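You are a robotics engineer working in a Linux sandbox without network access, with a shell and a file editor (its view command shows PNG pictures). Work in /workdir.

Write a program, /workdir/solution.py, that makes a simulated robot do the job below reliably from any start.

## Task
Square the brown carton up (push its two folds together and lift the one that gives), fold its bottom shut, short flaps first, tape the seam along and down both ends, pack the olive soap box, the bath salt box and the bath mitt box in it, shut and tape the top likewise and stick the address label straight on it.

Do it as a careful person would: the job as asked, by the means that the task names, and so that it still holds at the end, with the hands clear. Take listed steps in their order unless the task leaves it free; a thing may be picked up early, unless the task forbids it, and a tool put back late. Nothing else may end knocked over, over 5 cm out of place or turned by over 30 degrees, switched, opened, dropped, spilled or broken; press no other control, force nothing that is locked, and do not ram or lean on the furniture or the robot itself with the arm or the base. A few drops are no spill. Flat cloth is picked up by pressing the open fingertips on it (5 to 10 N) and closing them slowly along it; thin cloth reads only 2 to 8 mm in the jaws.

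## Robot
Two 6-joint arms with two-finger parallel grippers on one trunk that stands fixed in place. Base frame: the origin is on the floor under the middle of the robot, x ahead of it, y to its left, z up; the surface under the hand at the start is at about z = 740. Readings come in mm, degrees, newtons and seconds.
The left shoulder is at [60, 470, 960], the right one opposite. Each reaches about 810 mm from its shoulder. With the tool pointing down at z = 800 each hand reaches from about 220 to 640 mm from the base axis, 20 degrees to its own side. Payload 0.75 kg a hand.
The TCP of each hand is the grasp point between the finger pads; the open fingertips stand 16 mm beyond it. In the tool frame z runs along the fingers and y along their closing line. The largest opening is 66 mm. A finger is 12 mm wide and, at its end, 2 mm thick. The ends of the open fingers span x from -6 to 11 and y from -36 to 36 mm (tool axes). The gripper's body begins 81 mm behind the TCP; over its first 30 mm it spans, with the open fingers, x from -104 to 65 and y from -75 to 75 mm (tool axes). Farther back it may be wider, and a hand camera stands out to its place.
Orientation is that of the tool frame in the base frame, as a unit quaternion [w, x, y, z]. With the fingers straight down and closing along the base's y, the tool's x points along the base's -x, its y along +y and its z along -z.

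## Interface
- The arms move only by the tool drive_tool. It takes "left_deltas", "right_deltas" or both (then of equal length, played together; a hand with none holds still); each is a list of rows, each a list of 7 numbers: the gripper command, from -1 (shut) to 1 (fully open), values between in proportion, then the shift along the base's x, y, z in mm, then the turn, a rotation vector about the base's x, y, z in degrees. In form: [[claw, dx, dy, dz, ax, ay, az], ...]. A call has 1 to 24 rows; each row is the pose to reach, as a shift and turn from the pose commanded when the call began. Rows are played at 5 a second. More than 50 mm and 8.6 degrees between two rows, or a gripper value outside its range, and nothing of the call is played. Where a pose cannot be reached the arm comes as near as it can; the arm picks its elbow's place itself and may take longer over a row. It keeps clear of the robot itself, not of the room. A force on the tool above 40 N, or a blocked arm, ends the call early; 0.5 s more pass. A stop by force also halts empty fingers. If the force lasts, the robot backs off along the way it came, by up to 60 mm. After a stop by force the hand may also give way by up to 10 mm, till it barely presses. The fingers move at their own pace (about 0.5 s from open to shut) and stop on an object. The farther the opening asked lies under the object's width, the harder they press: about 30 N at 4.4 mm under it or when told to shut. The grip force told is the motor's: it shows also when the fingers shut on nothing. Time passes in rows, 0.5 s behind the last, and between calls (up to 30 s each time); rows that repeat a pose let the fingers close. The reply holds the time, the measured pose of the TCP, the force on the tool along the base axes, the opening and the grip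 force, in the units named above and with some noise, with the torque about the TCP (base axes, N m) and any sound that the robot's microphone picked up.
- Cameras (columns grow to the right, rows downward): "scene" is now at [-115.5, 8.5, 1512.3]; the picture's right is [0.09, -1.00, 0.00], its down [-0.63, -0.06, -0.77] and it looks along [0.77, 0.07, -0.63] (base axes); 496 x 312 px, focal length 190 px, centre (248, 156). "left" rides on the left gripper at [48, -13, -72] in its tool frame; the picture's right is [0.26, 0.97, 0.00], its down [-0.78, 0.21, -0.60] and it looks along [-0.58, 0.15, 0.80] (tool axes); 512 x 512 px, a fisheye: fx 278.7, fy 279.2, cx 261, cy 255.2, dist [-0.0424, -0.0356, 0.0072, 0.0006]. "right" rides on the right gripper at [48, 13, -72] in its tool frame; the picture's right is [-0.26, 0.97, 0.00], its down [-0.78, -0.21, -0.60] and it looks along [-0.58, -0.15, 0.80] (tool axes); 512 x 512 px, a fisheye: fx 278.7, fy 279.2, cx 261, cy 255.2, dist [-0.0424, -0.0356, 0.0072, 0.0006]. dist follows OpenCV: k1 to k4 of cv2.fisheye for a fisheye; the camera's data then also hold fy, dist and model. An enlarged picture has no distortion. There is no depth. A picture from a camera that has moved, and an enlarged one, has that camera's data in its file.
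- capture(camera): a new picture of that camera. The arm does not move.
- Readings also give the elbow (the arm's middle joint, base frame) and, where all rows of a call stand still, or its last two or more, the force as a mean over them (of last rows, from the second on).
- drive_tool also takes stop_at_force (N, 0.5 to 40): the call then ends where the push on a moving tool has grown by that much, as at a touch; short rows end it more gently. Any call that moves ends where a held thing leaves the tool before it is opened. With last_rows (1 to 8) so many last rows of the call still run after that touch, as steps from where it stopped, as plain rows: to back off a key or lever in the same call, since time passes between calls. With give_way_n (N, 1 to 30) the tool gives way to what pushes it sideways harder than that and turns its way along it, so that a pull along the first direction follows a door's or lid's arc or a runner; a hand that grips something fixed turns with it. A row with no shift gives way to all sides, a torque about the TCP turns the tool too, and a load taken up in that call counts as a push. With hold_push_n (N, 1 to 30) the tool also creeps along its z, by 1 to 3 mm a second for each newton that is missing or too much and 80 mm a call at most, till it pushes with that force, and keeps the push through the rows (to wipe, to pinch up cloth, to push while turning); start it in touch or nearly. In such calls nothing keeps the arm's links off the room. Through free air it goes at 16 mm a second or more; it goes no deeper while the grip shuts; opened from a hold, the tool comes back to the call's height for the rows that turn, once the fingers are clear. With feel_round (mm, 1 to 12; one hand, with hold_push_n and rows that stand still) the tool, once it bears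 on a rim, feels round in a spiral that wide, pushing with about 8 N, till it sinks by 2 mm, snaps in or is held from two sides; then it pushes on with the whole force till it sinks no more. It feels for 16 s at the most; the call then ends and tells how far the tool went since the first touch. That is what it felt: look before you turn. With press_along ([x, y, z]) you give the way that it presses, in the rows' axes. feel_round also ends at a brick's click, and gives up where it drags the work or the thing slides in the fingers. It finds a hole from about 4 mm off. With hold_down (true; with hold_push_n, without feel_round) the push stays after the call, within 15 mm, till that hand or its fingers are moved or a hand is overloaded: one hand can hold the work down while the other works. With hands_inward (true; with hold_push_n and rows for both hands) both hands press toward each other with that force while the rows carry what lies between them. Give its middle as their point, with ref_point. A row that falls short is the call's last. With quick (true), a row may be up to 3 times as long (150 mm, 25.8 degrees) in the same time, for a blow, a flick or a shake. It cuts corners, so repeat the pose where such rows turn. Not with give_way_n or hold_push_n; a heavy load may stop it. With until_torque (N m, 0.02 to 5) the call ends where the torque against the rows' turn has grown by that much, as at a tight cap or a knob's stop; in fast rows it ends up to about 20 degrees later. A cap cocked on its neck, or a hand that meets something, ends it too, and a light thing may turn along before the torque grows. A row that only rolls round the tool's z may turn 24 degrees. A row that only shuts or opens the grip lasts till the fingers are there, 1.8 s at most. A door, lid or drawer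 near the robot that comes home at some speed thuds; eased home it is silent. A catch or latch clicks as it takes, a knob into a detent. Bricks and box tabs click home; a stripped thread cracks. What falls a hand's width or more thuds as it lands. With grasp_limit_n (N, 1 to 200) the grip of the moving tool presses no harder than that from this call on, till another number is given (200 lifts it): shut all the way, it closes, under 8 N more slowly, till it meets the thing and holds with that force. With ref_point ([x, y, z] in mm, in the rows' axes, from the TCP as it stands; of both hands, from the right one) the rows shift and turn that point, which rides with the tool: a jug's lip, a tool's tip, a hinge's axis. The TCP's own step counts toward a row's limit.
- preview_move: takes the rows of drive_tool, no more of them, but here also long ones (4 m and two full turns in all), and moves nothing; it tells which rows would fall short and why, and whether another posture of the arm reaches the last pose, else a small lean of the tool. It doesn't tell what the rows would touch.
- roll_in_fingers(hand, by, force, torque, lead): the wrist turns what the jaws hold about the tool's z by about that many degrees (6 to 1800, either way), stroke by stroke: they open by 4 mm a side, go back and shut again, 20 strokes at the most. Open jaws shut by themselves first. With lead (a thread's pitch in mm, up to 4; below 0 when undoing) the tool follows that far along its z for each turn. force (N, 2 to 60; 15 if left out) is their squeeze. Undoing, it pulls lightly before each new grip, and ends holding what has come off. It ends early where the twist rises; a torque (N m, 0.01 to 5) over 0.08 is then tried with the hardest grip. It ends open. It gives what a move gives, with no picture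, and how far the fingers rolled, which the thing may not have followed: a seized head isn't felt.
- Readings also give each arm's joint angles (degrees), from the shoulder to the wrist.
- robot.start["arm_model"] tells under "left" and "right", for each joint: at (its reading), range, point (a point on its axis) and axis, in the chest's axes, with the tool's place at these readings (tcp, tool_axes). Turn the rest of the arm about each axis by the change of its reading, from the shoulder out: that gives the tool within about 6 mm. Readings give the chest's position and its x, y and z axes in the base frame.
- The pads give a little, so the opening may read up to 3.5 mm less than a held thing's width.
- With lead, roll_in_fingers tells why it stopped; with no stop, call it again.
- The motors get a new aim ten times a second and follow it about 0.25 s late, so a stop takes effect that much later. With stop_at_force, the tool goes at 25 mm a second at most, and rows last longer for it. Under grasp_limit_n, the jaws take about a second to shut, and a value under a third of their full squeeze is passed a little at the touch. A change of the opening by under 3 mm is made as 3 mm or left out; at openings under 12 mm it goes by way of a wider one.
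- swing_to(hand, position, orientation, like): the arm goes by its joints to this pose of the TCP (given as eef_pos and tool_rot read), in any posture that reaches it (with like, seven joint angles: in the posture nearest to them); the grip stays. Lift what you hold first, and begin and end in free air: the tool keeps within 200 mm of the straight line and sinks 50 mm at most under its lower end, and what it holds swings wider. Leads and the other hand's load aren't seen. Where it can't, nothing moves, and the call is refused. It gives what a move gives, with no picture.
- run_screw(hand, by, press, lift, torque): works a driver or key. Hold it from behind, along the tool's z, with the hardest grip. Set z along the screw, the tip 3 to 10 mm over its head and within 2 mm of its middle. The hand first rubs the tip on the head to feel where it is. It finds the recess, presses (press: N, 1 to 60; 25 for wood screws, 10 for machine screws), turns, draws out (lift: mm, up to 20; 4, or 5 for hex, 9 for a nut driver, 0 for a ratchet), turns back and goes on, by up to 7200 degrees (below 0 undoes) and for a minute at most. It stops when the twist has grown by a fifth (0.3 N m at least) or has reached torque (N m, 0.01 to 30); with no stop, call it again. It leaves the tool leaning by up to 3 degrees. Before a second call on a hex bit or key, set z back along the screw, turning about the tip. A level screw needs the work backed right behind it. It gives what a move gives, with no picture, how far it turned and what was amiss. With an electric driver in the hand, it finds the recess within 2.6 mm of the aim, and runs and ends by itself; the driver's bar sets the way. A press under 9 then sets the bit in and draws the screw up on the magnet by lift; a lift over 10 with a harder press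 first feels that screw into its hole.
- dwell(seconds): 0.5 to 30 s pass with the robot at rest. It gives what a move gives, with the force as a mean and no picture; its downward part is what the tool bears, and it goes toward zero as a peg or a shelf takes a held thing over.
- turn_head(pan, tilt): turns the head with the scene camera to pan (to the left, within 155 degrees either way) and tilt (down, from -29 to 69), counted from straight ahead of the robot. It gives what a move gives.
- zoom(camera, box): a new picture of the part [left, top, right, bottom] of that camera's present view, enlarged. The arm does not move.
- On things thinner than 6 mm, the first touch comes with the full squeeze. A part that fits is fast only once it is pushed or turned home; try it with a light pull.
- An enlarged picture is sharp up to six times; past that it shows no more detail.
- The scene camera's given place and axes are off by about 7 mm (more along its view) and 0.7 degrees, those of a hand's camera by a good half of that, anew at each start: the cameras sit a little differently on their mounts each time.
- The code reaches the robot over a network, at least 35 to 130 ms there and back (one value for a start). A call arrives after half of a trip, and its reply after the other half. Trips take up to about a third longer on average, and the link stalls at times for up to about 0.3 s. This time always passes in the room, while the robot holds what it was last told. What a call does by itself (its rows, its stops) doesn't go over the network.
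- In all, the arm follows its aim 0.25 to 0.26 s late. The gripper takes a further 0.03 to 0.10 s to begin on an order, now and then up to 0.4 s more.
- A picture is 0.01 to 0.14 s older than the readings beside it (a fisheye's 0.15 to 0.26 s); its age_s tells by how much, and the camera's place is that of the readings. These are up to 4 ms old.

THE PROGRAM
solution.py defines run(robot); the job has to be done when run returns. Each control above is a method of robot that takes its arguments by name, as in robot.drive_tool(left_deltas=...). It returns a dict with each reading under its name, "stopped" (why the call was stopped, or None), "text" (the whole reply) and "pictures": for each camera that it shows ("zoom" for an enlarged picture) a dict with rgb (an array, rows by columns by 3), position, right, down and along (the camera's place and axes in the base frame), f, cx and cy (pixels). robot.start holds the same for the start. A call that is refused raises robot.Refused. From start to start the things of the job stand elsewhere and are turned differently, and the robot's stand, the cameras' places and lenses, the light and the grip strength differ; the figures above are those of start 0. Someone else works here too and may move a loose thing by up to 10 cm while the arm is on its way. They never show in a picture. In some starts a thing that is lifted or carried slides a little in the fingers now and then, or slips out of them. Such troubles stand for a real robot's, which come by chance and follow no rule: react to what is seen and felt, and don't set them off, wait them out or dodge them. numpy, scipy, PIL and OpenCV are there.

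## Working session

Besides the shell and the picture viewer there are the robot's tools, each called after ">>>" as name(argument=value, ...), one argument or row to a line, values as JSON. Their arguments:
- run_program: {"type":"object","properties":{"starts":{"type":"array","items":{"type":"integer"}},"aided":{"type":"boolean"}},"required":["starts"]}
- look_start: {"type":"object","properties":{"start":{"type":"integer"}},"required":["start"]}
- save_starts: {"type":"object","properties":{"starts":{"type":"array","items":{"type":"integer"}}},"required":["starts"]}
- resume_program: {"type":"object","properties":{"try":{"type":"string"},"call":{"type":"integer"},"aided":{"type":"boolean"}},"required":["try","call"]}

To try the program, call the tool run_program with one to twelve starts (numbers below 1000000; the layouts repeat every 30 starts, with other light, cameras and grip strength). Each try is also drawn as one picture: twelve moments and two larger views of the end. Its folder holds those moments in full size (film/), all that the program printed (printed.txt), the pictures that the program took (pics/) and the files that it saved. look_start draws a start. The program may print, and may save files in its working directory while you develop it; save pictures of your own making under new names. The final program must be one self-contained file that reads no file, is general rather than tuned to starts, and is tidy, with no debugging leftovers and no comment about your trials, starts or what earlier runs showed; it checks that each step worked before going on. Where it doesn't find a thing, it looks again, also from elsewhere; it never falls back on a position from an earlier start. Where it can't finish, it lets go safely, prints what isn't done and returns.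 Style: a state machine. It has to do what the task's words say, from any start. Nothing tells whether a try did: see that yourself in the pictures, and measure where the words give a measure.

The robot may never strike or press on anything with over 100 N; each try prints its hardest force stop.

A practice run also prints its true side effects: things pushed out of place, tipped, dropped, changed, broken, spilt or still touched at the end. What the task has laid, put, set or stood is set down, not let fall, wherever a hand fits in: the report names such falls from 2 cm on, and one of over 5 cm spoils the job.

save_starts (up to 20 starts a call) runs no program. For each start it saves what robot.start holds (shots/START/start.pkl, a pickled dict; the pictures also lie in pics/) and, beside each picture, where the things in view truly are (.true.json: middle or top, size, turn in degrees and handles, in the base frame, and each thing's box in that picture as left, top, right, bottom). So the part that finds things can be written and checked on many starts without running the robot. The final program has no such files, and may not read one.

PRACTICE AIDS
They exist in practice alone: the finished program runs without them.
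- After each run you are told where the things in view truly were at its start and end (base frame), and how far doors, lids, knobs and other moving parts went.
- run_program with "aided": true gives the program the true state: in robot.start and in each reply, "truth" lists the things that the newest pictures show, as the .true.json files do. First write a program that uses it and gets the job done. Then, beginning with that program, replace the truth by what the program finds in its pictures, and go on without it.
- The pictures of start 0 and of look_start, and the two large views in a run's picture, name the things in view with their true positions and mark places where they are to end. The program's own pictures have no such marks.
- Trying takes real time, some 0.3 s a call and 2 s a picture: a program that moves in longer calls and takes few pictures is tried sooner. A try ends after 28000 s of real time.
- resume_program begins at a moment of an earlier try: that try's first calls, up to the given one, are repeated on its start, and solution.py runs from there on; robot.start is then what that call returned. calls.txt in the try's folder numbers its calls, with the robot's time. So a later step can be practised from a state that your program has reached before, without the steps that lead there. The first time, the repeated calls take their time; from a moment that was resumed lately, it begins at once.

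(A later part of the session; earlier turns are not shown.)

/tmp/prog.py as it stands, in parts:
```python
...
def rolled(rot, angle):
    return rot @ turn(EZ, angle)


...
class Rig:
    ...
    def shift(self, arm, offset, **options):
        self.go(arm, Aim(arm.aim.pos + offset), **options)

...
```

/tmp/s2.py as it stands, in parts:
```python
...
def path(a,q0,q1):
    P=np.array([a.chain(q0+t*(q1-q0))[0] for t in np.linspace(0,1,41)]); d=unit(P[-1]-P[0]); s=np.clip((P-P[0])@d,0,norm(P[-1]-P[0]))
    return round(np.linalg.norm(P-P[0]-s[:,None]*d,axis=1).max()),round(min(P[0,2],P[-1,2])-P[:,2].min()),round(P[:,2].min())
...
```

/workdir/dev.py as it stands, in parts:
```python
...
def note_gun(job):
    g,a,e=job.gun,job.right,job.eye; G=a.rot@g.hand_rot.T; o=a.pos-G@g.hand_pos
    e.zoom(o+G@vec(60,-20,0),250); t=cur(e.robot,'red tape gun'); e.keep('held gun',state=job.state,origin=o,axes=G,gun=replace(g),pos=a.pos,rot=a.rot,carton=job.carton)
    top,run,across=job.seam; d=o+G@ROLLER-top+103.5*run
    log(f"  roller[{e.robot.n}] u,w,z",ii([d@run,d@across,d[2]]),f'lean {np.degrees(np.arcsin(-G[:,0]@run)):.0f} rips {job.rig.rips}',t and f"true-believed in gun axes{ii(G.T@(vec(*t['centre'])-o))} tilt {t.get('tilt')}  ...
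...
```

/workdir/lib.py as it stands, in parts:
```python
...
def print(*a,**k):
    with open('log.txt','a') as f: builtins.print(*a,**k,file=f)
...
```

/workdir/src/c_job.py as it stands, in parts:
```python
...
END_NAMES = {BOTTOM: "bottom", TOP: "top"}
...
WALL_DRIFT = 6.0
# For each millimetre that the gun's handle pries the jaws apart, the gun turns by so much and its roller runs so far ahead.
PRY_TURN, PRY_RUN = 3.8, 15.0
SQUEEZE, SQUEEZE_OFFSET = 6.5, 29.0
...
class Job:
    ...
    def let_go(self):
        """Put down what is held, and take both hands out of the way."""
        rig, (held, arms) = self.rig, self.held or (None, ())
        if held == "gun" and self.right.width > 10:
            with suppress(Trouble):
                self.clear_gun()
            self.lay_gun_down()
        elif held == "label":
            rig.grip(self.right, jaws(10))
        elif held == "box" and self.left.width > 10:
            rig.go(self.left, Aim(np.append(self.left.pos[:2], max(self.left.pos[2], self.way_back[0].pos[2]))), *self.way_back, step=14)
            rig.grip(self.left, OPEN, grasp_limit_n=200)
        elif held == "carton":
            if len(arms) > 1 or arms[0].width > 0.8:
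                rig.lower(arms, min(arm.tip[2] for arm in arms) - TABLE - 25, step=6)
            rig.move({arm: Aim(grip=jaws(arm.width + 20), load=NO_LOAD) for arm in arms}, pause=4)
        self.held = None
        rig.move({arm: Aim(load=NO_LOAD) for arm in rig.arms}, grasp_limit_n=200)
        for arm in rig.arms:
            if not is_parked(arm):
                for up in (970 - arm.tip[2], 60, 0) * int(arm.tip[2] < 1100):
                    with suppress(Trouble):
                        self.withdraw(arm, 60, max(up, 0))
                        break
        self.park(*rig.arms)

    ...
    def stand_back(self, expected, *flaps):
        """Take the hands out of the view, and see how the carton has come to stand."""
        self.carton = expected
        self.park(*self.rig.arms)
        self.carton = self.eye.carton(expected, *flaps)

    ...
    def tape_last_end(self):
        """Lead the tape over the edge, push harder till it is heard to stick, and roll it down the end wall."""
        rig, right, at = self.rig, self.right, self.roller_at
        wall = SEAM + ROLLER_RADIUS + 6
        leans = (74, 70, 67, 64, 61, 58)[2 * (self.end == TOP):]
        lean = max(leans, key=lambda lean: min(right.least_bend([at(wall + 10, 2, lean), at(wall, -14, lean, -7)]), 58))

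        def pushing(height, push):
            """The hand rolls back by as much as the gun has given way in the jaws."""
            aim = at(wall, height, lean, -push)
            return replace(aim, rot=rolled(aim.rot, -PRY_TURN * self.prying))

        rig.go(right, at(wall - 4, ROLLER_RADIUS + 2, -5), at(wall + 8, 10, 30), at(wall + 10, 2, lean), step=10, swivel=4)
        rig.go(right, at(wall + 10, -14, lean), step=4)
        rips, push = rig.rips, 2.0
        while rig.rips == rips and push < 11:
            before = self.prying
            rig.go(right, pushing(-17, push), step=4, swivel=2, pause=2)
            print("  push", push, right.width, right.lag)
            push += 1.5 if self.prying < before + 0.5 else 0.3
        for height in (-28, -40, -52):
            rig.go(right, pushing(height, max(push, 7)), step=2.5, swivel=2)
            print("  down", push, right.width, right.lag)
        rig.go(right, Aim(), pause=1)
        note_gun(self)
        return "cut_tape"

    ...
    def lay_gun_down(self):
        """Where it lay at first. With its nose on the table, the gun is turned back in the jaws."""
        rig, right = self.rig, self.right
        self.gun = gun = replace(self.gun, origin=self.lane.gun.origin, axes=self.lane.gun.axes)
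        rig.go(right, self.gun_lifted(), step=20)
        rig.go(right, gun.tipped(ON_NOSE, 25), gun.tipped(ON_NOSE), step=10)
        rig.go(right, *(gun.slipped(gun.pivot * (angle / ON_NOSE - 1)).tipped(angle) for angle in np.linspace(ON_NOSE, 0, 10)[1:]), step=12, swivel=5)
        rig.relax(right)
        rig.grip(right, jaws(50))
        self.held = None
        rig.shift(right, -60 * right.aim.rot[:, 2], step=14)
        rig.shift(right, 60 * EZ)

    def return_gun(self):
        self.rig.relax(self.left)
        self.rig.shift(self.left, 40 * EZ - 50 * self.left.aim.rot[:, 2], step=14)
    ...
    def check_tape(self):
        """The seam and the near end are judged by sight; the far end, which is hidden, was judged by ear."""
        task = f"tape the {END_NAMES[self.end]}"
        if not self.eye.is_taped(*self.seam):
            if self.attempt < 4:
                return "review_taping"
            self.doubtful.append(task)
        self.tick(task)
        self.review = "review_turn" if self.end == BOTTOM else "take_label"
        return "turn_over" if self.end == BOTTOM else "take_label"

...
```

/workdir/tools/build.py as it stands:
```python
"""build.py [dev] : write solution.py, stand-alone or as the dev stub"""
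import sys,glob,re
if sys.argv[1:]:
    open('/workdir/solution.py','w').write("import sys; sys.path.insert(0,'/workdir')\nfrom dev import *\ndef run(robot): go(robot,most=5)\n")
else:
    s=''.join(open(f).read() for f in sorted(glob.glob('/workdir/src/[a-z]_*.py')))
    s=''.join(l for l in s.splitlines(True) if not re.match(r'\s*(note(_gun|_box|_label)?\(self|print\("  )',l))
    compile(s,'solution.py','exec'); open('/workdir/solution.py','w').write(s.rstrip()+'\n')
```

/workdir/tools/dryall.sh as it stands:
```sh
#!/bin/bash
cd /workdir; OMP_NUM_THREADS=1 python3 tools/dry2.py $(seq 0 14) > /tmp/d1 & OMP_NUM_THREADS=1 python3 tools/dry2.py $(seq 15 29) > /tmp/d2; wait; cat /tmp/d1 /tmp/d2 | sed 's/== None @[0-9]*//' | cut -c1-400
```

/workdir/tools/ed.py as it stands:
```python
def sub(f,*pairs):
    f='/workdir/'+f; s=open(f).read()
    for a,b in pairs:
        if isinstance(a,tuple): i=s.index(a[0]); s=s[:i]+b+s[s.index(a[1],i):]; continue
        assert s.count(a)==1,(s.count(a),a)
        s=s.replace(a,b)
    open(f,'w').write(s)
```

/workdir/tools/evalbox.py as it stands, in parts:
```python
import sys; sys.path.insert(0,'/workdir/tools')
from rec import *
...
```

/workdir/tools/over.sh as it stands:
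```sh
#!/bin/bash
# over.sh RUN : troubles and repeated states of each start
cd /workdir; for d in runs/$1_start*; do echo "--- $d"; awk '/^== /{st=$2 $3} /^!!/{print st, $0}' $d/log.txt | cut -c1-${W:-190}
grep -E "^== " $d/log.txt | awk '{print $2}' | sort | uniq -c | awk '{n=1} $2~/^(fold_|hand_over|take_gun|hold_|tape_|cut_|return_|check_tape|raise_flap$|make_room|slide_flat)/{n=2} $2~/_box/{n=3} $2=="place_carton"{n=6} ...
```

View /workdir/v/a.png

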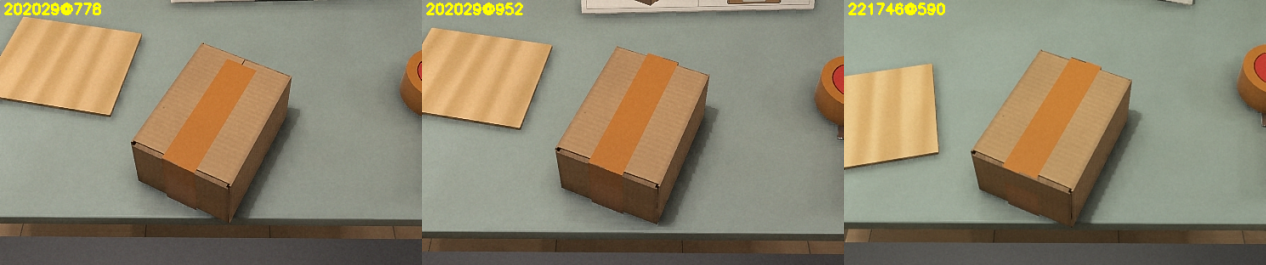

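```bash
cd /workdir && python3 - <<'E'
import sys; sys.path.insert(0,'/workdir/tools')
from ed import sub
sub('src/c_job.py',
('''# For each millimetre that the gun's handle pries the jaws apart, the gun turns by so much and its roller runs so far ahead.
PRY_TURN, PRY_RUN = 3.8, 15.0''','''# Where its handle pries the jaws apart by these millimetres, the gun has turned by these degrees; for each, its roller runs so far ahead.
PRY_TURN, PRY_RUN = ((0, 4.2, 6), (0, 16, 19)), 15.0'''),
('''rolled(aim.rot, -PRY_TURN * self.prying))''','''rolled(aim.rot, -np.interp(self.prying, *PRY_TURN)))'''),
(('''        rips, push = rig.rips, 2.0
''','''        rig.go(right, Aim(), pause=1)
        note_gun(self)
        return "cut_tape"'''),'''        rips, push = rig.rips, 2.0
        for height in range(-17, -34, -2):
            before = self.prying
            rig.go(right, pushing(height, push), step=4, swivel=2, pause=2)
            print("  push", push, right.width, right.lag)
            push = min(push + (1.5 if self.prying < before + 0.5 else 0.3), 11)
            if rig.rips > rips:
                break
        for height in np.linspace(height, -52, 4)[1:]:
            rig.go(right, pushing(height, max(push, 7 - self.prying / 3)), step=2.5, swivel=2)
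            print("  down", push, right.width, right.lag)
'''),
('''        rig.shift(right, -60 * right.aim.rot[:, 2], step=14)
        rig.shift(right, 60 * EZ)

    def return_gun(self):
''','''        rig.shift(right, 55 * EZ, step=14)
        rig.shift(right, 60 * EZ - 25 * right.aim.rot[:, 2])

    def return_gun(self):
        self.review = "check_tape"
'''),
('''        self.lay_gun_down()
        self.stand_back(self.carton)
        return "check_tape"''','''        self.lay_gun_down()
        return "check_tape"'''),
('''        task = f"tape the {END_NAMES[self.end]}"
        if not self.eye''','''        task = f"tape the {END_NAMES[self.end]}"
        self.stand_back(self.carton)
        if not self.eye'''))
E
sed -n '/def tape_last_end/,/def cut_tape/p' src/c_job.py | tail -22; sed -n '/def label_place/,$p' src/c_job.py; for r in 083 085 093 095; do grep -h askew runs/${r}_*/log.txt | tr '\n' ' ' | sed -E 's/ +/ /g; s/([0-9]\.[0-9])[0-9]+/\1/g'; echo; done
```

```text
            """The hand rolls back by as much as the gun has given way in the jaws."""
            aim = at(wall, height, lean, -push)
            return replace(aim, rot=rolled(aim.rot, -np.interp(self.prying, *PRY_TURN)))

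        rig.go(right, at(wall - 4, ROLLER_RADIUS + 2, -5), at(wall + 8, 10, 30), at(wall + 10, 2, lean), step=10, swivel=4)
        rig.go(right, at(wall + 10, -14, lean), step=4)
        rips, push = rig.rips, 2.0
        for height in range(-17, -34, -2):
            before = self.prying
            rig.go(right, pushing(height, push), step=4, swivel=2, pause=2)
            print("  push", push, right.width, right.lag)
            push = min(push + (1.5 if self.prying < before + 0.5 else 0.3), 11)
            if rig.rips > rips:
                break
        for height in np.linspace(height, -52, 4)[1:]:
            rig.go(right, pushing(height, max(push, 7 - self.prying / 3)), step=2.5, swivel=2)
            print("  down", push, right.width, right.lag)
        rig.go(right, Aim(), pause=1)
        note_gun(self)
        return "cut_tape"

    def cut_tape(self):
    def label_place(self):
        """Where the label belongs: on the near flap, along the seam."""
        top, run, across = self.seam
        return Label(top - (WIDTH / 4 + 1) * across + np.clip(top[0] - 380, -28, 28) * run, -run)

    def label_pin(self, joints):
        """Aims of the left hand above the label's far end and on it, when the right arm has these joint angles."""
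        _, run, across = self.seam
        place = self.label_place()
        spot = place.middle + 22 * place.along + 8 * across
        return choose(self.left, ([tip_at(spot + 40 * EZ, rot, grip=jaws(24)), tip_at(spot + 2 * EZ, rot, -6 * EZ)]
                                  for lean in (45, 35, 52, 58, 64) for sideways in (0, -7, -13, 7, -19)
                                  for rot in [tool_leaning(-across, lean, sideways, closing=run)]), beside=(self.right, joints))

    def take_label(self):
        """Pinch the end that stands out from the feeder and draw the label off."""
        rig, right = self.rig, self.right
        label, place = self.eye.label(), self.label_place()

        def taking(grasp):
            pinch, back = label.pinched(grasp), -label.along
            steep = label.pinched((min(grasp[0] + 22, 65), *grasp[1:])).rot
            return [Aim(pinch.pos + 28 * back + 6 * EZ, pinch.rot, jaws(22), NO_LOAD), Aim(pinch.pos), Aim(pinch.pos + 30 * back + 10 * EZ),
                    Aim(pinch.pos + 72 * back + 45 * EZ), Aim(pinch.pos + 65 * back + 110 * EZ, steep), Aim(pinch.pos + 30 * back + 165 * EZ)]

        def laying(grasp):
            laid = place.pinched(grasp)
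            return [replace(laid, pos=laid.pos + 90 * EZ), laid, Aim(laid.pos - 25 * place.along + 8 * EZ)]

        def easiest(route, aside, roll, sign):
            options = [(pitch, aside, roll) for pitch in LABEL_PITCHES]
            return max(((min(right.least_bend(route(grasp), sign), EASY_BEND), grasp, sign) for grasp in options), key=lambda o: o[0])

        def worth(plan):
            """Turning the wrist over on the way with the label counts against a plan."""
            (bend, _, sign), (bend_laid, _, sign_laid) = plan
            return min(bend, bend_laid) - 12 * (sign != sign_laid)

        def works(plan):
            (bend, _, _), (bend_laid, grasp, sign) = plan
            laid = place.pinched(grasp)
            with suppress(Trouble):
                return min(bend, bend_laid) > LEAST_BEND and self.label_pin(right.solve(laid.pos, laid.rot, flex_sign=sign))

        plans = [plan for aside in LABEL_ASIDES for roll in (90, -90)
                 for plan in itertools.product(*([easiest(route, aside, roll, sign) for sign in (1, -1)] for route in (taking, laying)))]
        plan = next(filter(works, sorted(plans, key=worth, reverse=True)), None)
        if plan is None:
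            raise Trouble("the label is out of reach")
        (_, grasp, sign), (_, self.label_grasp, self.label_sign) = plan
        print("  plan", plan)
        before, pinch, *off = taking(grasp)
        rig.swing(right, replace(before, pos=before.pos + 70 * EZ), sign)
        rig.go(right, before)
        rig.settle(right, tolerance=1.5)
        if norm(self.eye.label(least_share=0.4).middle - label.middle) > 8:
            raise Trouble("the label is not where it was")
        rig.go(right, pinch, step=8)
        rig.settle(right, tolerance=1.5)
        rig.grip(right, SHUT)
        note_label(self)
        rig.go(right, *off[:2], step=6)
        rig.go(right, *off[2:], step=16)
        note_label(self)
        if self.eye.still_shows(label):
            raise Trouble("the label has not come with the fingers")
        self.review = "lay_label"
        return "lay_label"

    def lay_label(self):
        rig, right = self.rig, self.right
        self.carton = self.eye.carton(self.carton)
        place = self.label_place()
        laid = place.pinched(self.label_grasp)
        rig.swing(right, replace(laid, pos=laid.pos + 90 * EZ), self.label_sign)
        rig.settle(right, tolerance=1.5)
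        self.confirm_carton()
        self.held, self.review = ("label", [right]), "smooth_label"
        rig.go(right, Aim(laid.pos + 45 * EZ + 8 * place.along), step=8)
        rig.go(right, Aim(laid.pos + 25 * EZ + 3 * place.along), Aim(laid.pos + 6 * EZ), step=4)
        note_label(self)
        return "press_label"

    def press_label(self):
        """The left hand pins the far end while the right one lets go."""
        rig, left, right = self.rig, self.left, self.right
        place, (above, on) = self.label_place(), self.label_pin(right.planned)
        self.arrive(left, above, 50)
        rig.go(left, on, step=6, pause=1)
        note_label(self)
        rig.grip(right, jaws(10))
        self.held = None
        rig.shift(right, -25 * place.along + 3 * EZ, step=3)
        note_label(self)
        rig.shift(right, 70 * EZ)
        rig.go(left, replace(above, load=NO_LOAD))
        self.stand_back(self.carton)
        return "smooth_label"

    def smooth_label(self):
        """Dab the label down where it has come to lie."""
        rig, right = self.rig, self.right
        place = self.eye.stuck_label(self.label_place())
        spots = [place.middle + along * place.along for along in (-36, -12, 12, 36)]
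        closing = np.cross(EZ, place.along)
        dabs = choose(right, ([tip_at(spot + height * EZ, rot, -force * EZ, jaws(30)) for spot in spots for height, force in ((14, 0), (1, 7), (14, 0))]
                              for tilt, roll in ((0, 0), (0, 180), (6, 0)) for rot in [rolled(tool_leaning(closing, tilt), roll)]))
        self.arrive(right, dabs[0], 60)
        rig.go(right, *dabs, step=7)
        self.withdraw(right, 50, 30)
        self.stand_back(self.carton)
        note_label(self)
        return "check_label"

    def check_label(self):
        place = self.label_place()
        askew = wrap(bearing(self.eye.stuck_label(place).along) - bearing(place.along), 180)
        print("  askew", askew)
        if abs(askew) < 8:
            self.tick("stick the label on")
        return "give_up" if self.doubtful + self.to_do else None


def run(robot):
    job = Job(robot)
    while job.state:
        job.step()

 askew 0.4 askew -2.6 askew -2.2 askew -0.6 askew -2.5 askew -0.5 askew 1.0 
 askew 1.0 askew 0.2 askew -0.3 askew -1.2 askew 0.8 askew -1.7 
 askew -0.8 askew -0.2 askew 1.2 askew -0.1 askew 0.2 askew -2.2 askew -0.8 askew -1.6 askew -0.7 
 askew 0.0 askew -2.0 askew 0.9 askew -4.2 askew -2.2 askew -0.2 askew -0.2 
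```

```bash
cd /workdir && grep -H '^!!' runs/08[35]_*/log.txt runs/09[35]_*/log.txt | sed -E 's/runs\///; s/\/log.txt//' | cut -c1-130 | sort | uniq -c | sort -k2,2 | cut -c4-140; (OFF=1 tools/dryall.sh 2>&1 | tail -34 | cut -c1-150)
```

```text
   1 083_start20:!! set box in: a move was stopped (out of reach)
   1 083_start22:!! Not done: fold the bottom shut, tape the bottom, pack the olive soap box, pack the bath salt box, pack the bath mit
   1 083_start54:!! Not done: tape the bottom
   1 083_start54:!! take gun: the tape gun has turned in the jaws
   1 083_start59:!! take gun: the tape gun has turned in the jaws
   1 085_start199203:!! take box: a move was stopped (stopped in row 3 (left hand): the held thing left the tool; the commanded pose is
   2 085_start199203:!! take box: a move was stopped (stopped in row 4 (left hand): the held thing left the tool; the commanded pose is
   1 085_start202029:!! tape first end: the roller has not come onto the flaps
   1 085_start202029:!! tape first end: the tape does not stick
   2 085_start202029:!! recover: a move was stopped (out of reach)
   2 085_start202029:!! take gun: the tape gun has turned in the jaws
   1 085_start318433:!! take box: a move was stopped (stopped in row 4 (left hand): the held thing left the tool; the commanded pose is
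   1 085_start595219:!! take box: the bath salt box is not between the fingers
   1 085_start809200:!! square: the carton is not to be seen
   5 085_start809200:!! review squaring: the carton is not to be seen
   1 093_start202029:!! Not done: tape the bottom
   1 093_start221746:!! Not done: tape the bottom, pack the olive soap box, pack the bath salt box, pack the bath mitt box, fold the to
   5 093_start221746:!! take gun: the tape gun has slipped in the jaws
   1 093_start809200:!! Not done: tape the top
   2 095_start202029:!! return gun: a move was stopped (out of reach)
   6 095_start575368:!! raise flap: the work is out of the left arm's reach
0 
1   hand_over r>long7;
2 
3 
4 
5   slide_flat C>leaf-26;  slide_flat C>leaf-26;  raise_flap C>leaf-26;  raise_flap C>leaf-26;  open_carton C>leaf-26;  make_room C>leaf-25;  make_roo
6   take_gun gap1;  take_gun gap1;
7   take_gun r>carton4;  return_gun r>carton2;
8   take_gun G>feed1;  return_gun G>feed1;  take_gun G>feed1;  return_gun G>feed1;
9 
10   raise_flap r>table6;
11   open_carton r>gun5;
12   turn_over l>mitt4;
13 
14 
15 
16 
17   hand_over r>long7;
18   return_gun r>carton7;  turn_over r>gun3;
19 
20 
21   hand_over r>long5;  turn_over r>gun3;
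22   raise_flap r>table6;
23 
24   fold_short_flaps r>long5;  fold_near_flap Srh>C(19@13)0;  fold_short_flaps r>long3;
25 
26   hand_over r>long5;
27   fold_short_flaps r>long5;  fold_near_flap Srh>C(19@13)0;  fold_short_flaps r>long3;
28 
29 
```

```bash
cd /workdir && python3 tools/build.py dev && cat solution.py; python3 -c "
import random; random.seed(9601); x=[random.randrange(1000,1000000) for _ in range(7)]; print(x,[i%30 for i in x])"
```

```text
import sys; sys.path.insert(0,'/workdir')
from dev import *
def run(robot): go(robot,most=5)
[501788, 453976, 573765, 147803, 618844, 211531, 372775] [8, 16, 15, 23, 4, 1, 25]
```

>>> run_program(
  starts=[575368,202029,221746,501788,573765,618844,211531,372775],
  aided=true,
)

```text
start 575368: the program ran to its end; ended at 1003 s after 624 calls; force stops 0; side effects: none; picture: runs/096_start575368/film.png
truly, at the start (base frame, mm): olive soap box middle [600.0, 378.0, 776.0], turned 95.0 degrees; brown carton inside top [422.0, 89.0, 813.0], turned -98.0 degrees; bath salt box middle [519.0, 412.0, 781.0], turned 95.0 degrees; bath mitt box middle [444.0, 371.0, 779.0], turned 95.0 degrees; address label middle [443.0, -411.0, 815.0], turned -89.0 degrees; brown carton back bottom flap middle [362.0, -44.0, 751.0], turned to 0.0 degrees (shut 90.0, open 0.0); brown carton back wall middle [445.0, -55.0, 751.0], turned to 178.0 degrees (shut 90.0, open 0.0); brown carton front bottom flap middle [381.0, 95.0, 742.0], turned to 0.0 degrees (shut 90.0, open 0.0); brown carton back top flap middle [528.0, -66.0, 751.0], turned to 0.0 degrees (shut 90.0, open 0.0); red tape gun middle [454.0, -230.0, 769.0], turned 7.0 degrees; brown carton left bottom flap middle [389.0, 124.0, 748.0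], turned to 0.0 degrees (shut 90.0, open 0.0); brown carton left wall middle [468.0, 114.0, 748.0], turned to 2.0 degrees (shut 90.0, open 0.0); brown carton front top flap middle [547.0, 73.0, 742.0], turned to 0.0 degrees (shut 90.0, open 0.0); brown carton left top flap middle [547.0, 103.0, 748.0], turned to 0.0 degrees (shut 90.0, open 0.0); label feeder middle [481.0, -410.0, 777.0], turned -89.0 degrees
truly, at the end (base frame, mm): brown carton middle [326.0, -42.0, 790.0], turned 151.0 degrees; olive soap box middle [351.0, 9.0, 771.0], turned 62.0 degrees; brown carton inside top [361.0, 21.0, 748.0], turned 151.0 degrees; bath salt box middle [402.0, -24.0, 780.0], turned 62.0 degrees; address label middle [360.0, -18.0, 840.0], turned -120.0 degrees
truly, parts that move: brown carton back bottom flap turns from 90 (shut) to 0 (open) degrees: 0 at the start, -99 to 90.3 on the way, 90 at the end; brown carton back wall turns from 90 (shut) to 0 (open) degrees: 178 at the start, 45 to 178 on the way, 91.1 at the end; brown carton front bottom flap turns from 90 (shut) to 0 (open) degrees: 0 at the start, -0.6 to 90.7 on the way, 90 at the end; brown carton back top flap turns from 90 (shut) to 0 (open) degrees: 0 at the start, -1.3 to 90.3 on the way, 90.3 at the end; brown carton left bottom flap turns from 90 (shut) to 0 (open) degrees: 0 at the start, 0 to 124.6 on the way, 89.7 at the end; brown carton left wall turns from 90 (shut) to 0 (open) degrees: 2 at the start, 2 to 135 on the way, 88.9 at the end; brown carton front top flap turns from 90 (shut) to 0 (open) degrees: 0 at the start, -1.1 to 90.8 on the way, 90.3 at the end; brown carton left top flap turns from 90 (shut) to 0 (open) degrees: 0 at the start, -2.6 to 107 on the way, 90 at the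 end

start 202029: the program ran to its end; ended at 1203 s after 741 calls; force stops 0; side effects: none; picture: runs/096_start202029/film.png
truly, at the start (base frame, mm): brown carton middle [454.0, -33.0, 742.0], turned -72.0 degrees; olive soap box middle [493.0, 191.0, 776.0], turned -11.0 degrees; brown carton inside top [414.0, -46.0, 813.0], turned -72.0 degrees; bath salt box middle [547.0, 260.0, 781.0], turned -11.0 degrees; bath mitt box middle [527.0, 343.0, 779.0], turned -11.0 degrees; address label middle [462.0, -558.0, 815.0], turned -67.0 degrees; brown carton back bottom flap middle [417.0, -192.0, 751.0], turned to 0.0 degrees (shut 90.0, open 0.0); brown carton left bottom flap middle [369.0, -29.0, 748.0], turned to 0.0 degrees (shut 90.0, open 0.0); brown carton front bottom flap middle [374.0, -59.0, 742.0], turned to 0.0 degrees (shut 90.0, open 0.0); brown carton left wall middle [445.0, -5.0, 748.0], turned to 2.0 degrees (shut 90.0, open 0.0); brown carton back wall middle [497.0, -167.0, 751.0], turned to 178.0 degrees (shut 90.0, open 0.0); brown carton left top flap middle [521.0, 20.0, 748.0], turned to 0.0 degrees (shut 90.0, open 0.0); red tape gun middle [433.0, -337.0, 769.0], turned -14.0 degrees; gift board middle [527.0, 264.0, 744.0], turned -11.0 degrees; brown carton front top flap middle [534.0, -8.0, 742.0], turned to 0.0 degrees (shut 90.0, open 0.0); brown carton back top flap middle [577.0, -141.0, 751.0], turned to 0.0 degrees (shut 90.0, open 0.0)
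truly, at the end (base frame, mm): brown carton middle [327.0, -53.0, 790.0], turned 151.0 degrees; olive soap box middle [351.0, 0.0, 771.0], turned -119.0 degrees; brown carton inside top [361.0, 10.0, 748.0], turned 151.0 degrees; bath salt box middle [401.0, -34.0, 780.0], turned -118.0 degrees; bath mitt box middle [310.0, 32.0, 778.0], turned -117.0 degrees; address label middle [358.0, -34.0, 840.0], turned -118.0 degrees; label feeder middle [497.0, -543.0, 777.0], turned -67.0 degrees
truly, parts that move: brown carton back bottom flap turns from 90 (shut) to 0 (open) degrees: 0 at the start, -82.8 to 90.4 on the way, 90 at the end; brown carton left bottom flap turns from 90 (shut) to 0 (open) degrees: 0 at the start, 0 to 122.7 on the way, 89.7 at the end; brown carton front bottom flap turns from 90 (shut) to 0 (open) degrees: 0 at the start, -1.4 to 90.8 on the way, 90 at the end; brown carton left wall turns from 90 (shut) to 0 (open) degrees: 2 at the start, 2 to 135 on the way, 87.6 at the end; brown carton back wall turns from 90 (shut) to 0 (open) degrees: 178 at the start, 45 to 178 on the way, 92.4 at the end; brown carton left top flap turns from 90 (shut) to 0 (open) degrees: 0 at the start, -2.3 to 106.5 on the way, 89.9 at the end; brown carton front top flap turns from 90 (shut) to 0 (open) degrees: 0 at the start, -0.8 to 90.5 on the way, 90.2 at the end; brown carton back top flap turns from 90 (shut) to 0 (open) degrees: 0 at the start, -1.4 to 90.4 on the way, 90.3 at the end

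start 221746: the program ran to its end; ended at 1157 s after 728 calls; force stops 0; side effects: none; picture: runs/096_start221746/film.png
truly, at the start (base frame, mm): brown carton middle [400.0, 15.0, 742.0], turned -64.0 degrees; olive soap box middle [431.0, 401.0, 776.0], turned -169.0 degrees; brown carton inside top [362.0, -4.0, 813.0], turned -64.0 degrees; bath salt box middle [407.0, 317.0, 781.0], turned -169.0 degrees; bath mitt box middle [457.0, 247.0, 779.0], turned -169.0 degrees; address label middle [439.0, -510.0, 815.0], turned -118.0 degrees; brown carton back bottom flap middle [387.0, -148.0, 751.0], turned to 0.0 degrees (shut 90.0, open 0.0); brown carton front bottom flap middle [325.0, -23.0, 742.0], turned to 0.0 degrees (shut 90.0, open 0.0); brown carton left bottom flap middle [315.0, 6.0, 748.0], turned to 0.0 degrees (shut 90.0, open 0.0); brown carton back wall middle [462.0, -111.0, 751.0], turned to 178.0 degrees (shut 90.0, open 0.0); brown carton left wall middle [387.0, 42.0, 748.0], turned to 2.0 degrees (shut 90.0, open 0.0); brown carton back top flap middle [537.0, -74.0, 751.0], turned to 0.0 degrees (shut 90.0, open 0.0); brown carton front top flap middle [475.0, 52.0, 742.0], turned to 0.0 degrees (shut 90.0, open 0.0); brown carton left top flap middle [459.0, 77.0, 748.0], turned to 0.0 degrees (shut 90.0, open 0.0); red tape gun middle [441.0, -326.0, 769.0], turned -11.0 degrees; gift board middle [427.0, 320.0, 744.0], turned -169.0 degrees
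truly, at the end (base frame, mm): brown carton middle [325.0, -42.0, 790.0], turned 153.0 degrees; olive soap box middle [351.0, 9.0, 771.0], turned 63.0 degrees; brown carton inside top [358.0, 22.0, 748.0], turned 153.0 degrees; bath salt box middle [401.0, -25.0, 780.0], turned 61.0 degrees; bath mitt box middle [307.0, 42.0, 778.0], turned 62.0 degrees; address label middle [353.0, -16.0, 840.0], turned -117.0 degrees; label feeder middle [473.0, -528.0, 777.0], turned -118.0 degrees
truly, parts that move: brown carton back bottom flap turns from 90 (shut) to 0 (open) degrees: 0 at the start, -89.7 to 90.4 on the way, 90 at the end; brown carton front bottom flap turns from 90 (shut) to 0 (open) degrees: 0 at the start, -1.4 to 90.7 on the way, 90 at the end; brown carton left bottom flap turns from 90 (shut) to 0 (open) degrees: 0 at the start, 0 to 123.3 on the way, 89.7 at the end; brown carton back wall turns from 90 (shut) to 0 (open) degrees: 178 at the start, 45 to 178 on the way, 90.9 at the end; brown carton left wall turns from 90 (shut) to 0 (open) degrees: 2 at the start, 2 to 135 on the way, 89.1 at the end; brown carton back top flap turns from 90 (shut) to 0 (open) degrees: 0 at the start, -1.3 to 90.4 on the way, 90.3 at the end; brown carton front top flap turns from 90 (shut) to 0 (open) degrees: 0 at the start, -1.6 to 90.7 on the way, 90.2 at the end; brown carton left top flap turns from 90 (shut) to 0 (open) degrees: 0 at the start, -2.4 to 107 on the way, 89.9 at the end

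start 501788: the program ran to its end; ended at 994 s after 623 calls; force stops 0; side effects: none; picture: runs/096_start501788/film.png
truly, at the start (base frame, mm): olive soap box middle [567.0, 254.0, 776.0], turned 110.0 degrees; brown carton inside top [475.0, -2.0, 813.0], turned -108.0 degrees; bath salt box middle [480.0, 266.0, 781.0], turned 110.0 degrees; bath mitt box middle [419.0, 206.0, 779.0], turned 110.0 degrees; address label middle [525.0, -557.0, 815.0], turned -70.0 degrees; brown carton back bottom flap middle [392.0, -122.0, 751.0], turned to 0.0 degrees (shut 90.0, open 0.0); brown carton back wall middle [472.0, -148.0, 751.0], turned to 178.0 degrees (shut 90.0, open 0.0); brown carton back top flap middle [551.0, -174.0, 751.0], turned to 0.0 degrees (shut 90.0, open 0.0); brown carton front bottom flap middle [435.0, 11.0, 742.0], turned to 0.0 degrees (shut 90.0, open 0.0); brown carton left bottom flap middle [448.0, 38.0, 748.0], turned to 0.0 degrees (shut 90.0, open 0.0); red tape gun middle [489.0, -354.0, 769.0], turned -11.0 degrees; brown carton left wall middle [524.0, 14.0, 748.0], turned to 2.0 degrees (shut 90.0, open 0.0); gift board middle [487.0, 247.0, 744.0], turned 110.0 degrees; brown carton front top flap middle [594.0, -41.0, 742.0], turned to 0.0 degrees (shut 90.0, open 0.0); brown carton left top flap middle [600.0, -11.0, 748.0], turned to 0.0 degrees (shut 90.0, open 0.0)
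truly, at the end (base frame, mm): brown carton middle [344.0, -64.0, 790.0], turned 150.0 degrees; olive soap box middle [377.0, -16.0, 771.0], turned 61.0 degrees; brown carton inside top [380.0, -2.0, 748.0], turned 150.0 degrees; bath salt box middle [425.0, -56.0, 780.0], turned 60.0 degrees; bath mitt box middle [331.0, 19.0, 778.0], turned 60.0 degrees; address label middle [359.0, -26.0, 840.0], turned -120.0 degrees
truly, parts that move: brown carton back bottom flap turns from 90 (shut) to 0 (open) degrees: 0 at the start, -82.2 to 90.4 on the way, 90 at the end; brown carton back wall turns from 90 (shut) to 0 (open) degrees: 178 at the start, 45 to 178 on the way, 90.1 at the end; brown carton back top flap turns from 90 (shut) to 0 (open) degrees: 0 at the start, -1.7 to 90.4 on the way, 90.3 at the end; brown carton front bottom flap turns from 90 (shut) to 0 (open) degrees: 0 at the start, -1.6 to 90.6 on the way, 90 at the end; brown carton left bottom flap turns from 90 (shut) to 0 (open) degrees: 0 at the start, 0 to 122.6 on the way, 89.7 at the end; brown carton left wall turns from 90 (shut) to 0 (open) degrees: 2 at the start, 2 to 135 on the way, 89.9 at the end; brown carton front top flap turns from 90 (shut) to 0 (open) degrees: 0 at the start, -1.4 to 90.9 on the way, 90.3 at the end; brown carton left top flap turns from 90 (shut) to 0 (open) degrees: 0 at the start, 0 to 108.2 on the way, 89.9 at the end

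start 573765: the program ran to its end; ended at 1025 s after 603 calls; force stops 0; side effects: none; picture: runs/096_start573765/film.png
truly, at the start (base frame, mm): brown carton middle [393.0, 48.0, 742.0], turned -119.0 degrees; olive soap box middle [317.0, 273.0, 776.0], turned -29.0 degrees; brown carton inside top [356.0, 69.0, 813.0], turned -119.0 degrees; bath salt box middle [390.0, 322.0, 781.0], turned -29.0 degrees; bath mitt box middle [398.0, 407.0, 779.0], turned -29.0 degrees; address label middle [373.0, -499.0, 815.0], turned -74.0 degrees; brown carton back wall middle [324.0, -74.0, 751.0], turned to 178.0 degrees (shut 90.0, open 0.0); brown carton back top flap middle [397.0, -115.0, 751.0], turned to 0.0 degrees (shut 90.0, open 0.0); brown carton back bottom flap middle [251.0, -32.0, 751.0], turned to 0.0 degrees (shut 90.0, open 0.0); brown carton left wall middle [408.0, 74.0, 748.0], turned to 2.0 degrees (shut 90.0, open 0.0); brown carton front top flap middle [466.0, 7.0, 742.0], turned to 0.0 degrees (shut 90.0, open 0.0); brown carton front bottom flap middle [320.0, 89.0, 742.0], turned to 0.0 degrees (shut 90.0, open 0.0); brown carton left top flap middle [477.0, 35.0, 748.0], turned to 0.0 degrees (shut 90.0, open 0.0); brown carton left bottom flap middle [338.0, 114.0, 748.0], turned to 0.0 degrees (shut 90.0, open 0.0); gift board middle [373.0, 331.0, 744.0], turned -29.0 degrees; red tape gun middle [432.0, -284.0, 769.0], turned -8.0 degrees
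truly, at the end (base frame, mm): brown carton middle [330.0, -43.0, 790.0], turned 153.0 degrees; olive soap box middle [356.0, 7.0, 771.0], turned -118.0 degrees; brown carton inside top [363.0, 21.0, 748.0], turned 153.0 degrees; bath salt box middle [405.0, -23.0, 780.0], turned -116.0 degrees; bath mitt box middle [312.0, 37.0, 778.0], turned -116.0 degrees; address label middle [368.0, -19.0, 840.0], turned -116.0 degrees; label feeder middle [410.0, -488.0, 777.0], turned -74.0 degrees
truly, parts that move: brown carton back wall turns from 90 (shut) to 0 (open) degrees: 178 at the start, 45 to 178 on the way, 91.1 at the end; brown carton back top flap turns from 90 (shut) to 0 (open) degrees: 0 at the start, -1.1 to 90.4 on the way, 90.3 at the end; brown carton back bottom flap turns from 90 (shut) to 0 (open) degrees: 0 at the start, -86.9 to 90.4 on the way, 90 at the end; brown carton left wall turns from 90 (shut) to 0 (open) degrees: 2 at the start, 2 to 135 on the way, 88.9 at the end; brown carton front top flap turns from 90 (shut) to 0 (open) degrees: 0 at the start, -1.2 to 90.8 on the way, 90.3 at the end; brown carton front bottom flap turns from 90 (shut) to 0 (open) degrees: 0 at the start, -1.5 to 90.5 on the way, 90 at the end; brown carton left top flap turns from 90 (shut) to 0 (open) degrees: 0 at the start, -2.8 to 106.7 on the way, 90 at the end; brown carton left bottom flap turns from 90 (shut) to 0 (open) degrees: 0 at the start, 0 to 122.3 on the way, 89.7 at the end

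start 618844: the program ran to its end; ended at 1068 s after 658 calls; force stops 0; side effects: none; picture: runs/096_start618844/film.png
truly, at the start (base frame, mm): brown carton middle [388.0, 116.0, 742.0], turned -79.0 degrees; olive soap box middle [460.0, 409.0, 776.0], turned -14.0 degrees; brown carton inside top [347.0, 108.0, 813.0], turned -79.0 degrees; bath salt box middle [518.0, 475.0, 781.0], turned -14.0 degrees; bath mitt box middle [503.0, 559.0, 779.0], turned -14.0 degrees; address label middle [424.0, -371.0, 815.0], turned -83.0 degrees; brown carton back bottom flap middle [333.0, -37.0, 751.0], turned to 0.0 degrees (shut 90.0, open 0.0); brown carton back wall middle [416.0, -21.0, 751.0], turned to 178.0 degrees (shut 90.0, open 0.0); brown carton front bottom flap middle [306.0, 100.0, 742.0], turned to 0.0 degrees (shut 90.0, open 0.0); brown carton left bottom flap middle [304.0, 130.0, 748.0], turned to 0.0 degrees (shut 90.0, open 0.0); brown carton back top flap middle [498.0, -4.0, 751.0], turned to 0.0 degrees (shut 90.0, open 0.0); brown carton left wall middle [382.0, 146.0, 748.0], turned to 2.0 degrees (shut 90.0, open 0.0); brown carton front top flap middle [470.0, 133.0, 742.0], turned to 0.0 degrees (shut 90.0, open 0.0); brown carton left top flap middle [461.0, 162.0, 748.0], turned to 0.0 degrees (shut 90.0, open 0.0); red tape gun middle [483.0, -173.0, 769.0], turned 3.0 degrees; gift board middle [498.0, 480.0, 744.0], turned -14.0 degrees
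truly, at the end (base frame, mm): brown carton middle [334.0, -43.0, 790.0], turned 151.0 degrees; olive soap box middle [360.0, 10.0, 771.0], turned -119.0 degrees; brown carton inside top [369.0, 20.0, 748.0], turned 151.0 degrees; bath salt box middle [419.0, -31.0, 780.0], turned -119.0 degrees; bath mitt box middle [321.0, 39.0, 778.0], turned -119.0 degrees; address label middle [363.0, -17.0, 840.0], turned -119.0 degrees
truly, parts that move: brown carton back bottom flap turns from 90 (shut) to 0 (open) degrees: 0 at the start, -77 to 90.4 on the way, 90 at the end; brown carton back wall turns from 90 (shut) to 0 (open) degrees: 178 at the start, 45 to 178 on the way, 90.4 at the end; brown carton front bottom flap turns from 90 (shut) to 0 (open) degrees: 0 at the start, -1.8 to 90.6 on the way, 90 at the end; brown carton left bottom flap turns from 90 (shut) to 0 (open) degrees: 0 at the start, 0 to 125 on the way, 89.7 at the end; brown carton back top flap turns from 90 (shut) to 0 (open) degrees: 0 at the start, -0.9 to 90.3 on the way, 90.3 at the end; brown carton left wall turns from 90 (shut) to 0 (open) degrees: 2 at the start, 2 to 135 on the way, 89.6 at the end; brown carton front top flap turns from 90 (shut) to 0 (open) degrees: 0 at the start, -1.4 to 90.8 on the way, 90.3 at the end; brown carton left top flap turns from 90 (shut) to 0 (open) degrees: 0 at the start, -1.9 to 107.9 on the way, 89.9 at the end

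start 211531: the program ran to its end; ended at 1014 s after 638 calls; force stops 0; side effects: none; picture: runs/096_start211531/film.png
truly, at the start (base frame, mm): brown carton middle [513.0, 124.0, 742.0], turned -95.0 degrees; olive soap box middle [603.0, 348.0, 776.0], turned 19.0 degrees; brown carton inside top [471.0, 128.0, 813.0], turned -95.0 degrees; bath salt box middle [616.0, 435.0, 781.0], turned 19.0 degrees; bath mitt box middle [558.0, 498.0, 779.0], turned 19.0 degrees; address label middle [478.0, -431.0, 815.0], turned -99.0 degrees; brown carton back bottom flap middle [417.0, -7.0, 751.0], turned to 0.0 degrees (shut 90.0, open 0.0); brown carton back wall middle [500.0, -15.0, 751.0], turned to 178.0 degrees (shut 90.0, open 0.0); brown carton front bottom flap middle [430.0, 132.0, 742.0], turned to 0.0 degrees (shut 90.0, open 0.0); brown carton left bottom flap middle [437.0, 162.0, 748.0], turned to 0.0 degrees (shut 90.0, open 0.0); brown carton left wall middle [516.0, 154.0, 748.0], turned to 2.0 degrees (shut 90.0, open 0.0); brown carton back top flap middle [584.0, -23.0, 751.0], turned to 0.0 degrees (shut 90.0, open 0.0); gift board middle [597.0, 428.0, 744.0], turned 19.0 degrees; brown carton front top flap middle [597.0, 116.0, 742.0], turned to 0.0 degrees (shut 90.0, open 0.0); brown carton left top flap middle [596.0, 147.0, 748.0], turned to 0.0 degrees (shut 90.0, open 0.0); red tape gun middle [531.0, -242.0, 769.0], turned -1.0 degrees
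truly, at the end (base frame, mm): brown carton middle [348.0, -58.0, 790.0], turned 151.0 degrees; olive soap box middle [381.0, -6.0, 771.0], turned -118.0 degrees; brown carton inside top [383.0, 5.0, 748.0], turned 151.0 degrees; bath salt box middle [436.0, -45.0, 780.0], turned -119.0 degrees; bath mitt box middle [333.0, 24.0, 778.0], turned -120.0 degrees; address label middle [371.0, -28.0, 840.0], turned -118.0 degrees
truly, parts that move: brown carton back bottom flap turns from 90 (shut) to 0 (open) degrees: 0 at the start, -81.7 to 90.4 on the way, 90 at the end; brown carton back wall turns from 90 (shut) to 0 (open) degrees: 178 at the start, 45 to 178 on the way, 90.1 at the end; brown carton front bottom flap turns from 90 (shut) to 0 (open) degrees: 0 at the start, -1.5 to 90.7 on the way, 90 at the end; brown carton left bottom flap turns from 90 (shut) to 0 (open) degrees: 0 at the start, 0 to 121.6 on the way, 89.7 at the end; brown carton left wall turns from 90 (shut) to 0 (open) degrees: 2 at the start, 2 to 135 on the way, 89.9 at the end; brown carton back top flap turns from 90 (shut) to 0 (open) degrees: 0 at the start, -1.8 to 90.4 on the way, 90.3 at the end; brown carton front top flap turns from 90 (shut) to 0 (open) degrees: 0 at the start, -0.7 to 90.8 on the way, 90.3 at the end; brown carton left top flap turns from 90 (shut) to 0 (open) degrees: 0 at the start, 0 to 107.9 on the way, 89.9 at the end

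start 372775: the program ran to its end; ended at 977 s after 624 calls; force stops 0; side effects: none; picture: runs/096_start372775/film.png
truly, at the start (base frame, mm): olive soap box middle [429.0, 220.0, 776.0], turned -54.0 degrees; brown carton inside top [424.0, -21.0, 813.0], turned -113.0 degrees; bath salt box middle [515.0, 233.0, 781.0], turned -54.0 degrees; bath mitt box middle [558.0, 308.0, 779.0], turned -54.0 degrees; address label middle [522.0, -546.0, 815.0], turned -88.0 degrees; brown carton back bottom flap middle [330.0, -133.0, 751.0], turned to 0.0 degrees (shut 90.0, open 0.0); brown carton back wall middle [407.0, -167.0, 751.0], turned to 178.0 degrees (shut 90.0, open 0.0); brown carton front bottom flap middle [386.0, -5.0, 742.0], turned to 0.0 degrees (shut 90.0, open 0.0); brown carton left bottom flap middle [401.0, 21.0, 748.0], turned to 0.0 degrees (shut 90.0, open 0.0); brown carton left wall middle [475.0, -10.0, 748.0], turned to 2.0 degrees (shut 90.0, open 0.0); brown carton back top flap middle [484.0, -200.0, 751.0], turned to 0.0 degrees (shut 90.0, open 0.0); brown carton front top flap middle [540.0, -71.0, 742.0], turned to 0.0 degrees (shut 90.0, open 0.0); brown carton left top flap middle [548.0, -42.0, 748.0], turned to 0.0 degrees (shut 90.0, open 0.0); gift board middle [504.0, 249.0, 744.0], turned -54.0 degrees; red tape gun middle [538.0, -379.0, 769.0], turned -3.0 degrees
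truly, at the end (base frame, mm): brown carton middle [351.0, -72.0, 790.0], turned 150.0 degrees; olive soap box middle [377.0, -25.0, 771.0], turned -121.0 degrees; brown carton inside top [386.0, -9.0, 748.0], turned 150.0 degrees; bath salt box middle [435.0, -67.0, 780.0], turned -120.0 degrees; bath mitt box middle [338.0, 7.0, 778.0], turned -118.0 degrees; address label middle [358.0, -36.0, 840.0], turned -119.0 degrees
truly, parts that move: brown carton back bottom flap turns from 90 (shut) to 0 (open) degrees: 0 at the start, -82.6 to 90.4 on the way, 90 at the end; brown carton back wall turns from 90 (shut) to 0 (open) degrees: 178 at the start, 45 to 178 on the way, 90.2 at the end; brown carton front bottom flap turns from 90 (shut) to 0 (open) degrees: 0 at the start, -1.5 to 90.7 on the way, 90 at the end; brown carton left bottom flap turns from 90 (shut) to 0 (open) degrees: 0 at the start, 0 to 121.7 on the way, 89.7 at the end; brown carton left wall turns from 90 (shut) to 0 (open) degrees: 2 at the start, 2 to 135 on the way, 89.8 at the end; brown carton back top flap turns from 90 (shut) to 0 (open) degrees: 0 at the start, -1.5 to 90.4 on the way, 90.3 at the end; brown carton front top flap turns from 90 (shut) to 0 (open) degrees: 0 at the start, -1.8 to 90.8 on the way, 90.3 at the end; brown carton left top flap turns from 90 (shut) to 0 (open) degrees: 0 at the start, 0 to 108.2 on the way, 89.9 at the end
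```

```bash
cd /workdir; tools/over.sh 096; cat > tools/walls.sh <<'E'
#!/bin/bash
# walls.sh RUN : last-wall pushes and tape checks
cd /workdir; for d in runs/$1_*; do echo -n "--- $d"; awk '/^== /{st=$2; if(st=="tape_last_end") printf "\n%s", $3} st=="tape_last_end"&&/^  (push|down)/{gsub(/\[/,"",$0); printf " %s%.1f/%.1f/%d", substr($1,1,1),$2,$3,$4} (st=="tape_last_end"||st=="cut_tape")&&/heard/{sub(/.*heard: /,""); printf " <%s>", $0} /^  tape \[/{gsub(/[],[]/,""); m=99; for(i=2;i<=14;i++) if($i<m) m=$i; printf "  => seam %s wall %s %s %s", m,$15,$16,$17} /^!!/{printf " !!%s", substr($0,4,30)}' $d/log.txt; echo; done | cut -c1-260
E
chmod +x tools/walls.sh; tools/walls.sh 096
```

```text
--- runs/096_start202029
check_tape×3 raise_flap×3 take_gun×3   askew 0.03857569112463466 
--- runs/096_start211531
  askew 0.2150000000000034 
--- runs/096_start221746
check_tape×3 raise_flap×3 take_gun×3   askew -0.2499999999999858 
--- runs/096_start372775
  askew 0.6250000000000142 
--- runs/096_start501788
  askew -0.125 
--- runs/096_start573765
  askew 0.5 
--- runs/096_start575368
raise_flap_further×1   askew -1.5 
--- runs/096_start618844
fold_near_flap×4 raise_flap_further×1   askew -0.5 
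--- runs/096_start202029
@319 p2.0/22.1/0 p3.5/23.5/-10 p3.8/24.3/-8 <rip> p4.1/24.8/-6 d4.4/25.4/-5 <rip> d4.4/25.7/-3 d4.4/25.7/-1 <snap>  => seam 60 wall 59 54 57
@570 p2.0/22.4/0 p3.5/23.8/-9 <rip> p3.8/24.8/-7 <rip> d4.1/26.5/-7 <snap, rip> d4.1/27.3/-1 d4.1/27.3/2 <snap>  => seam 0 wall 31 27 22
@658 p2.0/22.4/0 p3.5/24.0/-7 <rip> p3.8/25.7/-7 d4.1/27.8/-5 d4.1/28.1/0 d4.1/28.1/3 <snap>  => seam 56 wall 31 23 23
--- runs/096_start211531
@290 <rip> p2.0/21.7/0 <rip> d3.5/21.8/0 d3.5/21.8/0 <rip> d3.5/21.8/0 <snap>  => seam 61 wall 72 70 68
@548 p2.0/21.7/1 <rip> p3.5/21.7/1 <rip> d5.0/22.7/-4 <rip> d5.0/22.9/-4 d5.0/23.0/-4 <snap, rip> <snap>  => seam 58 wall 51 48 47
--- runs/096_start221746
@312 p2.0/22.4/-13 p3.5/22.4/-14 <rip> p5.0/22.8/-14 d6.5/25.6/-24 d6.5/27.7/-17 d6.5/27.8/-12 <snap>  => seam 58 wall 58 50 49
@562 p2.0/22.6/-5 p2.3/23.0/-6 <rip> p3.8/24.4/-13 d4.1/26.8/-15 d4.1/27.6/-7 d4.1/27.7/-4 <snap>  => seam 3 wall 28 28 22
@644 p2.0/22.4/-9 p3.5/22.5/-13 p5.0/22.9/-13 <rip> p6.5/25.6/-24 d6.8/27.6/-20 d6.8/27.9/-12 d6.8/27.9/-9 <snap>  => seam 56 wall 32 22 22
--- runs/096_start372775
@285 p2.0/21.7/5 <rip> p3.5/21.7/5 <rip> d5.0/23.6/-6 d5.0/24.1/-4 d5.0/24.1/-2 <snap>  => seam 62 wall 72 66 67
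@541 p2.0/21.7/0 <rip> p3.5/21.7/0 <rip> d5.0/23.8/-12 <snap, rip> d5.0/24.3/-10 d5.0/24.3/-7 <snap>  => seam 59 wall 48 45 44
--- runs/096_start501788
@283 p2.0/21.8/-5 p3.5/21.8/-4 <rip> p5.0/21.8/-5 <rip> d6.5/21.8/-5 d6.5/21.8/-6 <rip> d6.5/21.8/-6 <snap>  => seam 59 wall 70 70 71
@540 p2.0/21.8/-3 <rip> p3.5/21.8/-3 <rip> d5.0/22.4/-7 d5.0/22.6/-8 <rip> d5.0/22.6/-8 <snap>  => seam 56 wall 54 50 47
--- runs/096_start573765
@272 <rip> p2.0/21.8/0 <rip> d3.5/24.8/-17 d3.5/25.5/-12 d3.5/25.5/-7 <snap>  => seam 61 wall 37 37 34
@520 p2.0/21.8/0 p3.5/22.2/-3 <rip> p5.0/24.1/-14 <rip> d5.3/25.5/-12 d5.3/25.9/-4 d5.3/25.9/-2 <snap>  => seam 60 wall 12 11 8
--- runs/096_start575368
@291 p2.0/21.6/-1 <rip> p3.5/21.6/-1 <rip> d5.0/22.1/-3 d5.0/22.1/-3 <rip> d5.0/22.1/-4 <snap>  => seam 60 wall 52 49 49
@541 <rip> p2.0/21.6/-1 <rip> d3.5/23.5/-10 <rip> d3.5/24.1/-10 <snap, rip> d3.5/24.1/-7 <snap>  => seam 57 wall 27 23 19
--- runs/096_start618844
@299 p2.0/21.8/-1 <rip> p3.5/22.0/-2 <rip> d5.0/24.6/-19 d5.0/25.5/-13 d5.0/25.5/-9 <snap>  => seam 59 wall 60 57 55
@570 p2.0/21.8/0 p3.5/22.6/-4 p3.8/23.2/-4 p4.1/24.1/-8 <rip> p4.4/24.4/-7 d5.9/25.2/-8 <rip> d5.9/25.8/-7 <snap, rip> d5.9/25.8/-4 <snap>  => seam 59 wall 17 19 12
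```

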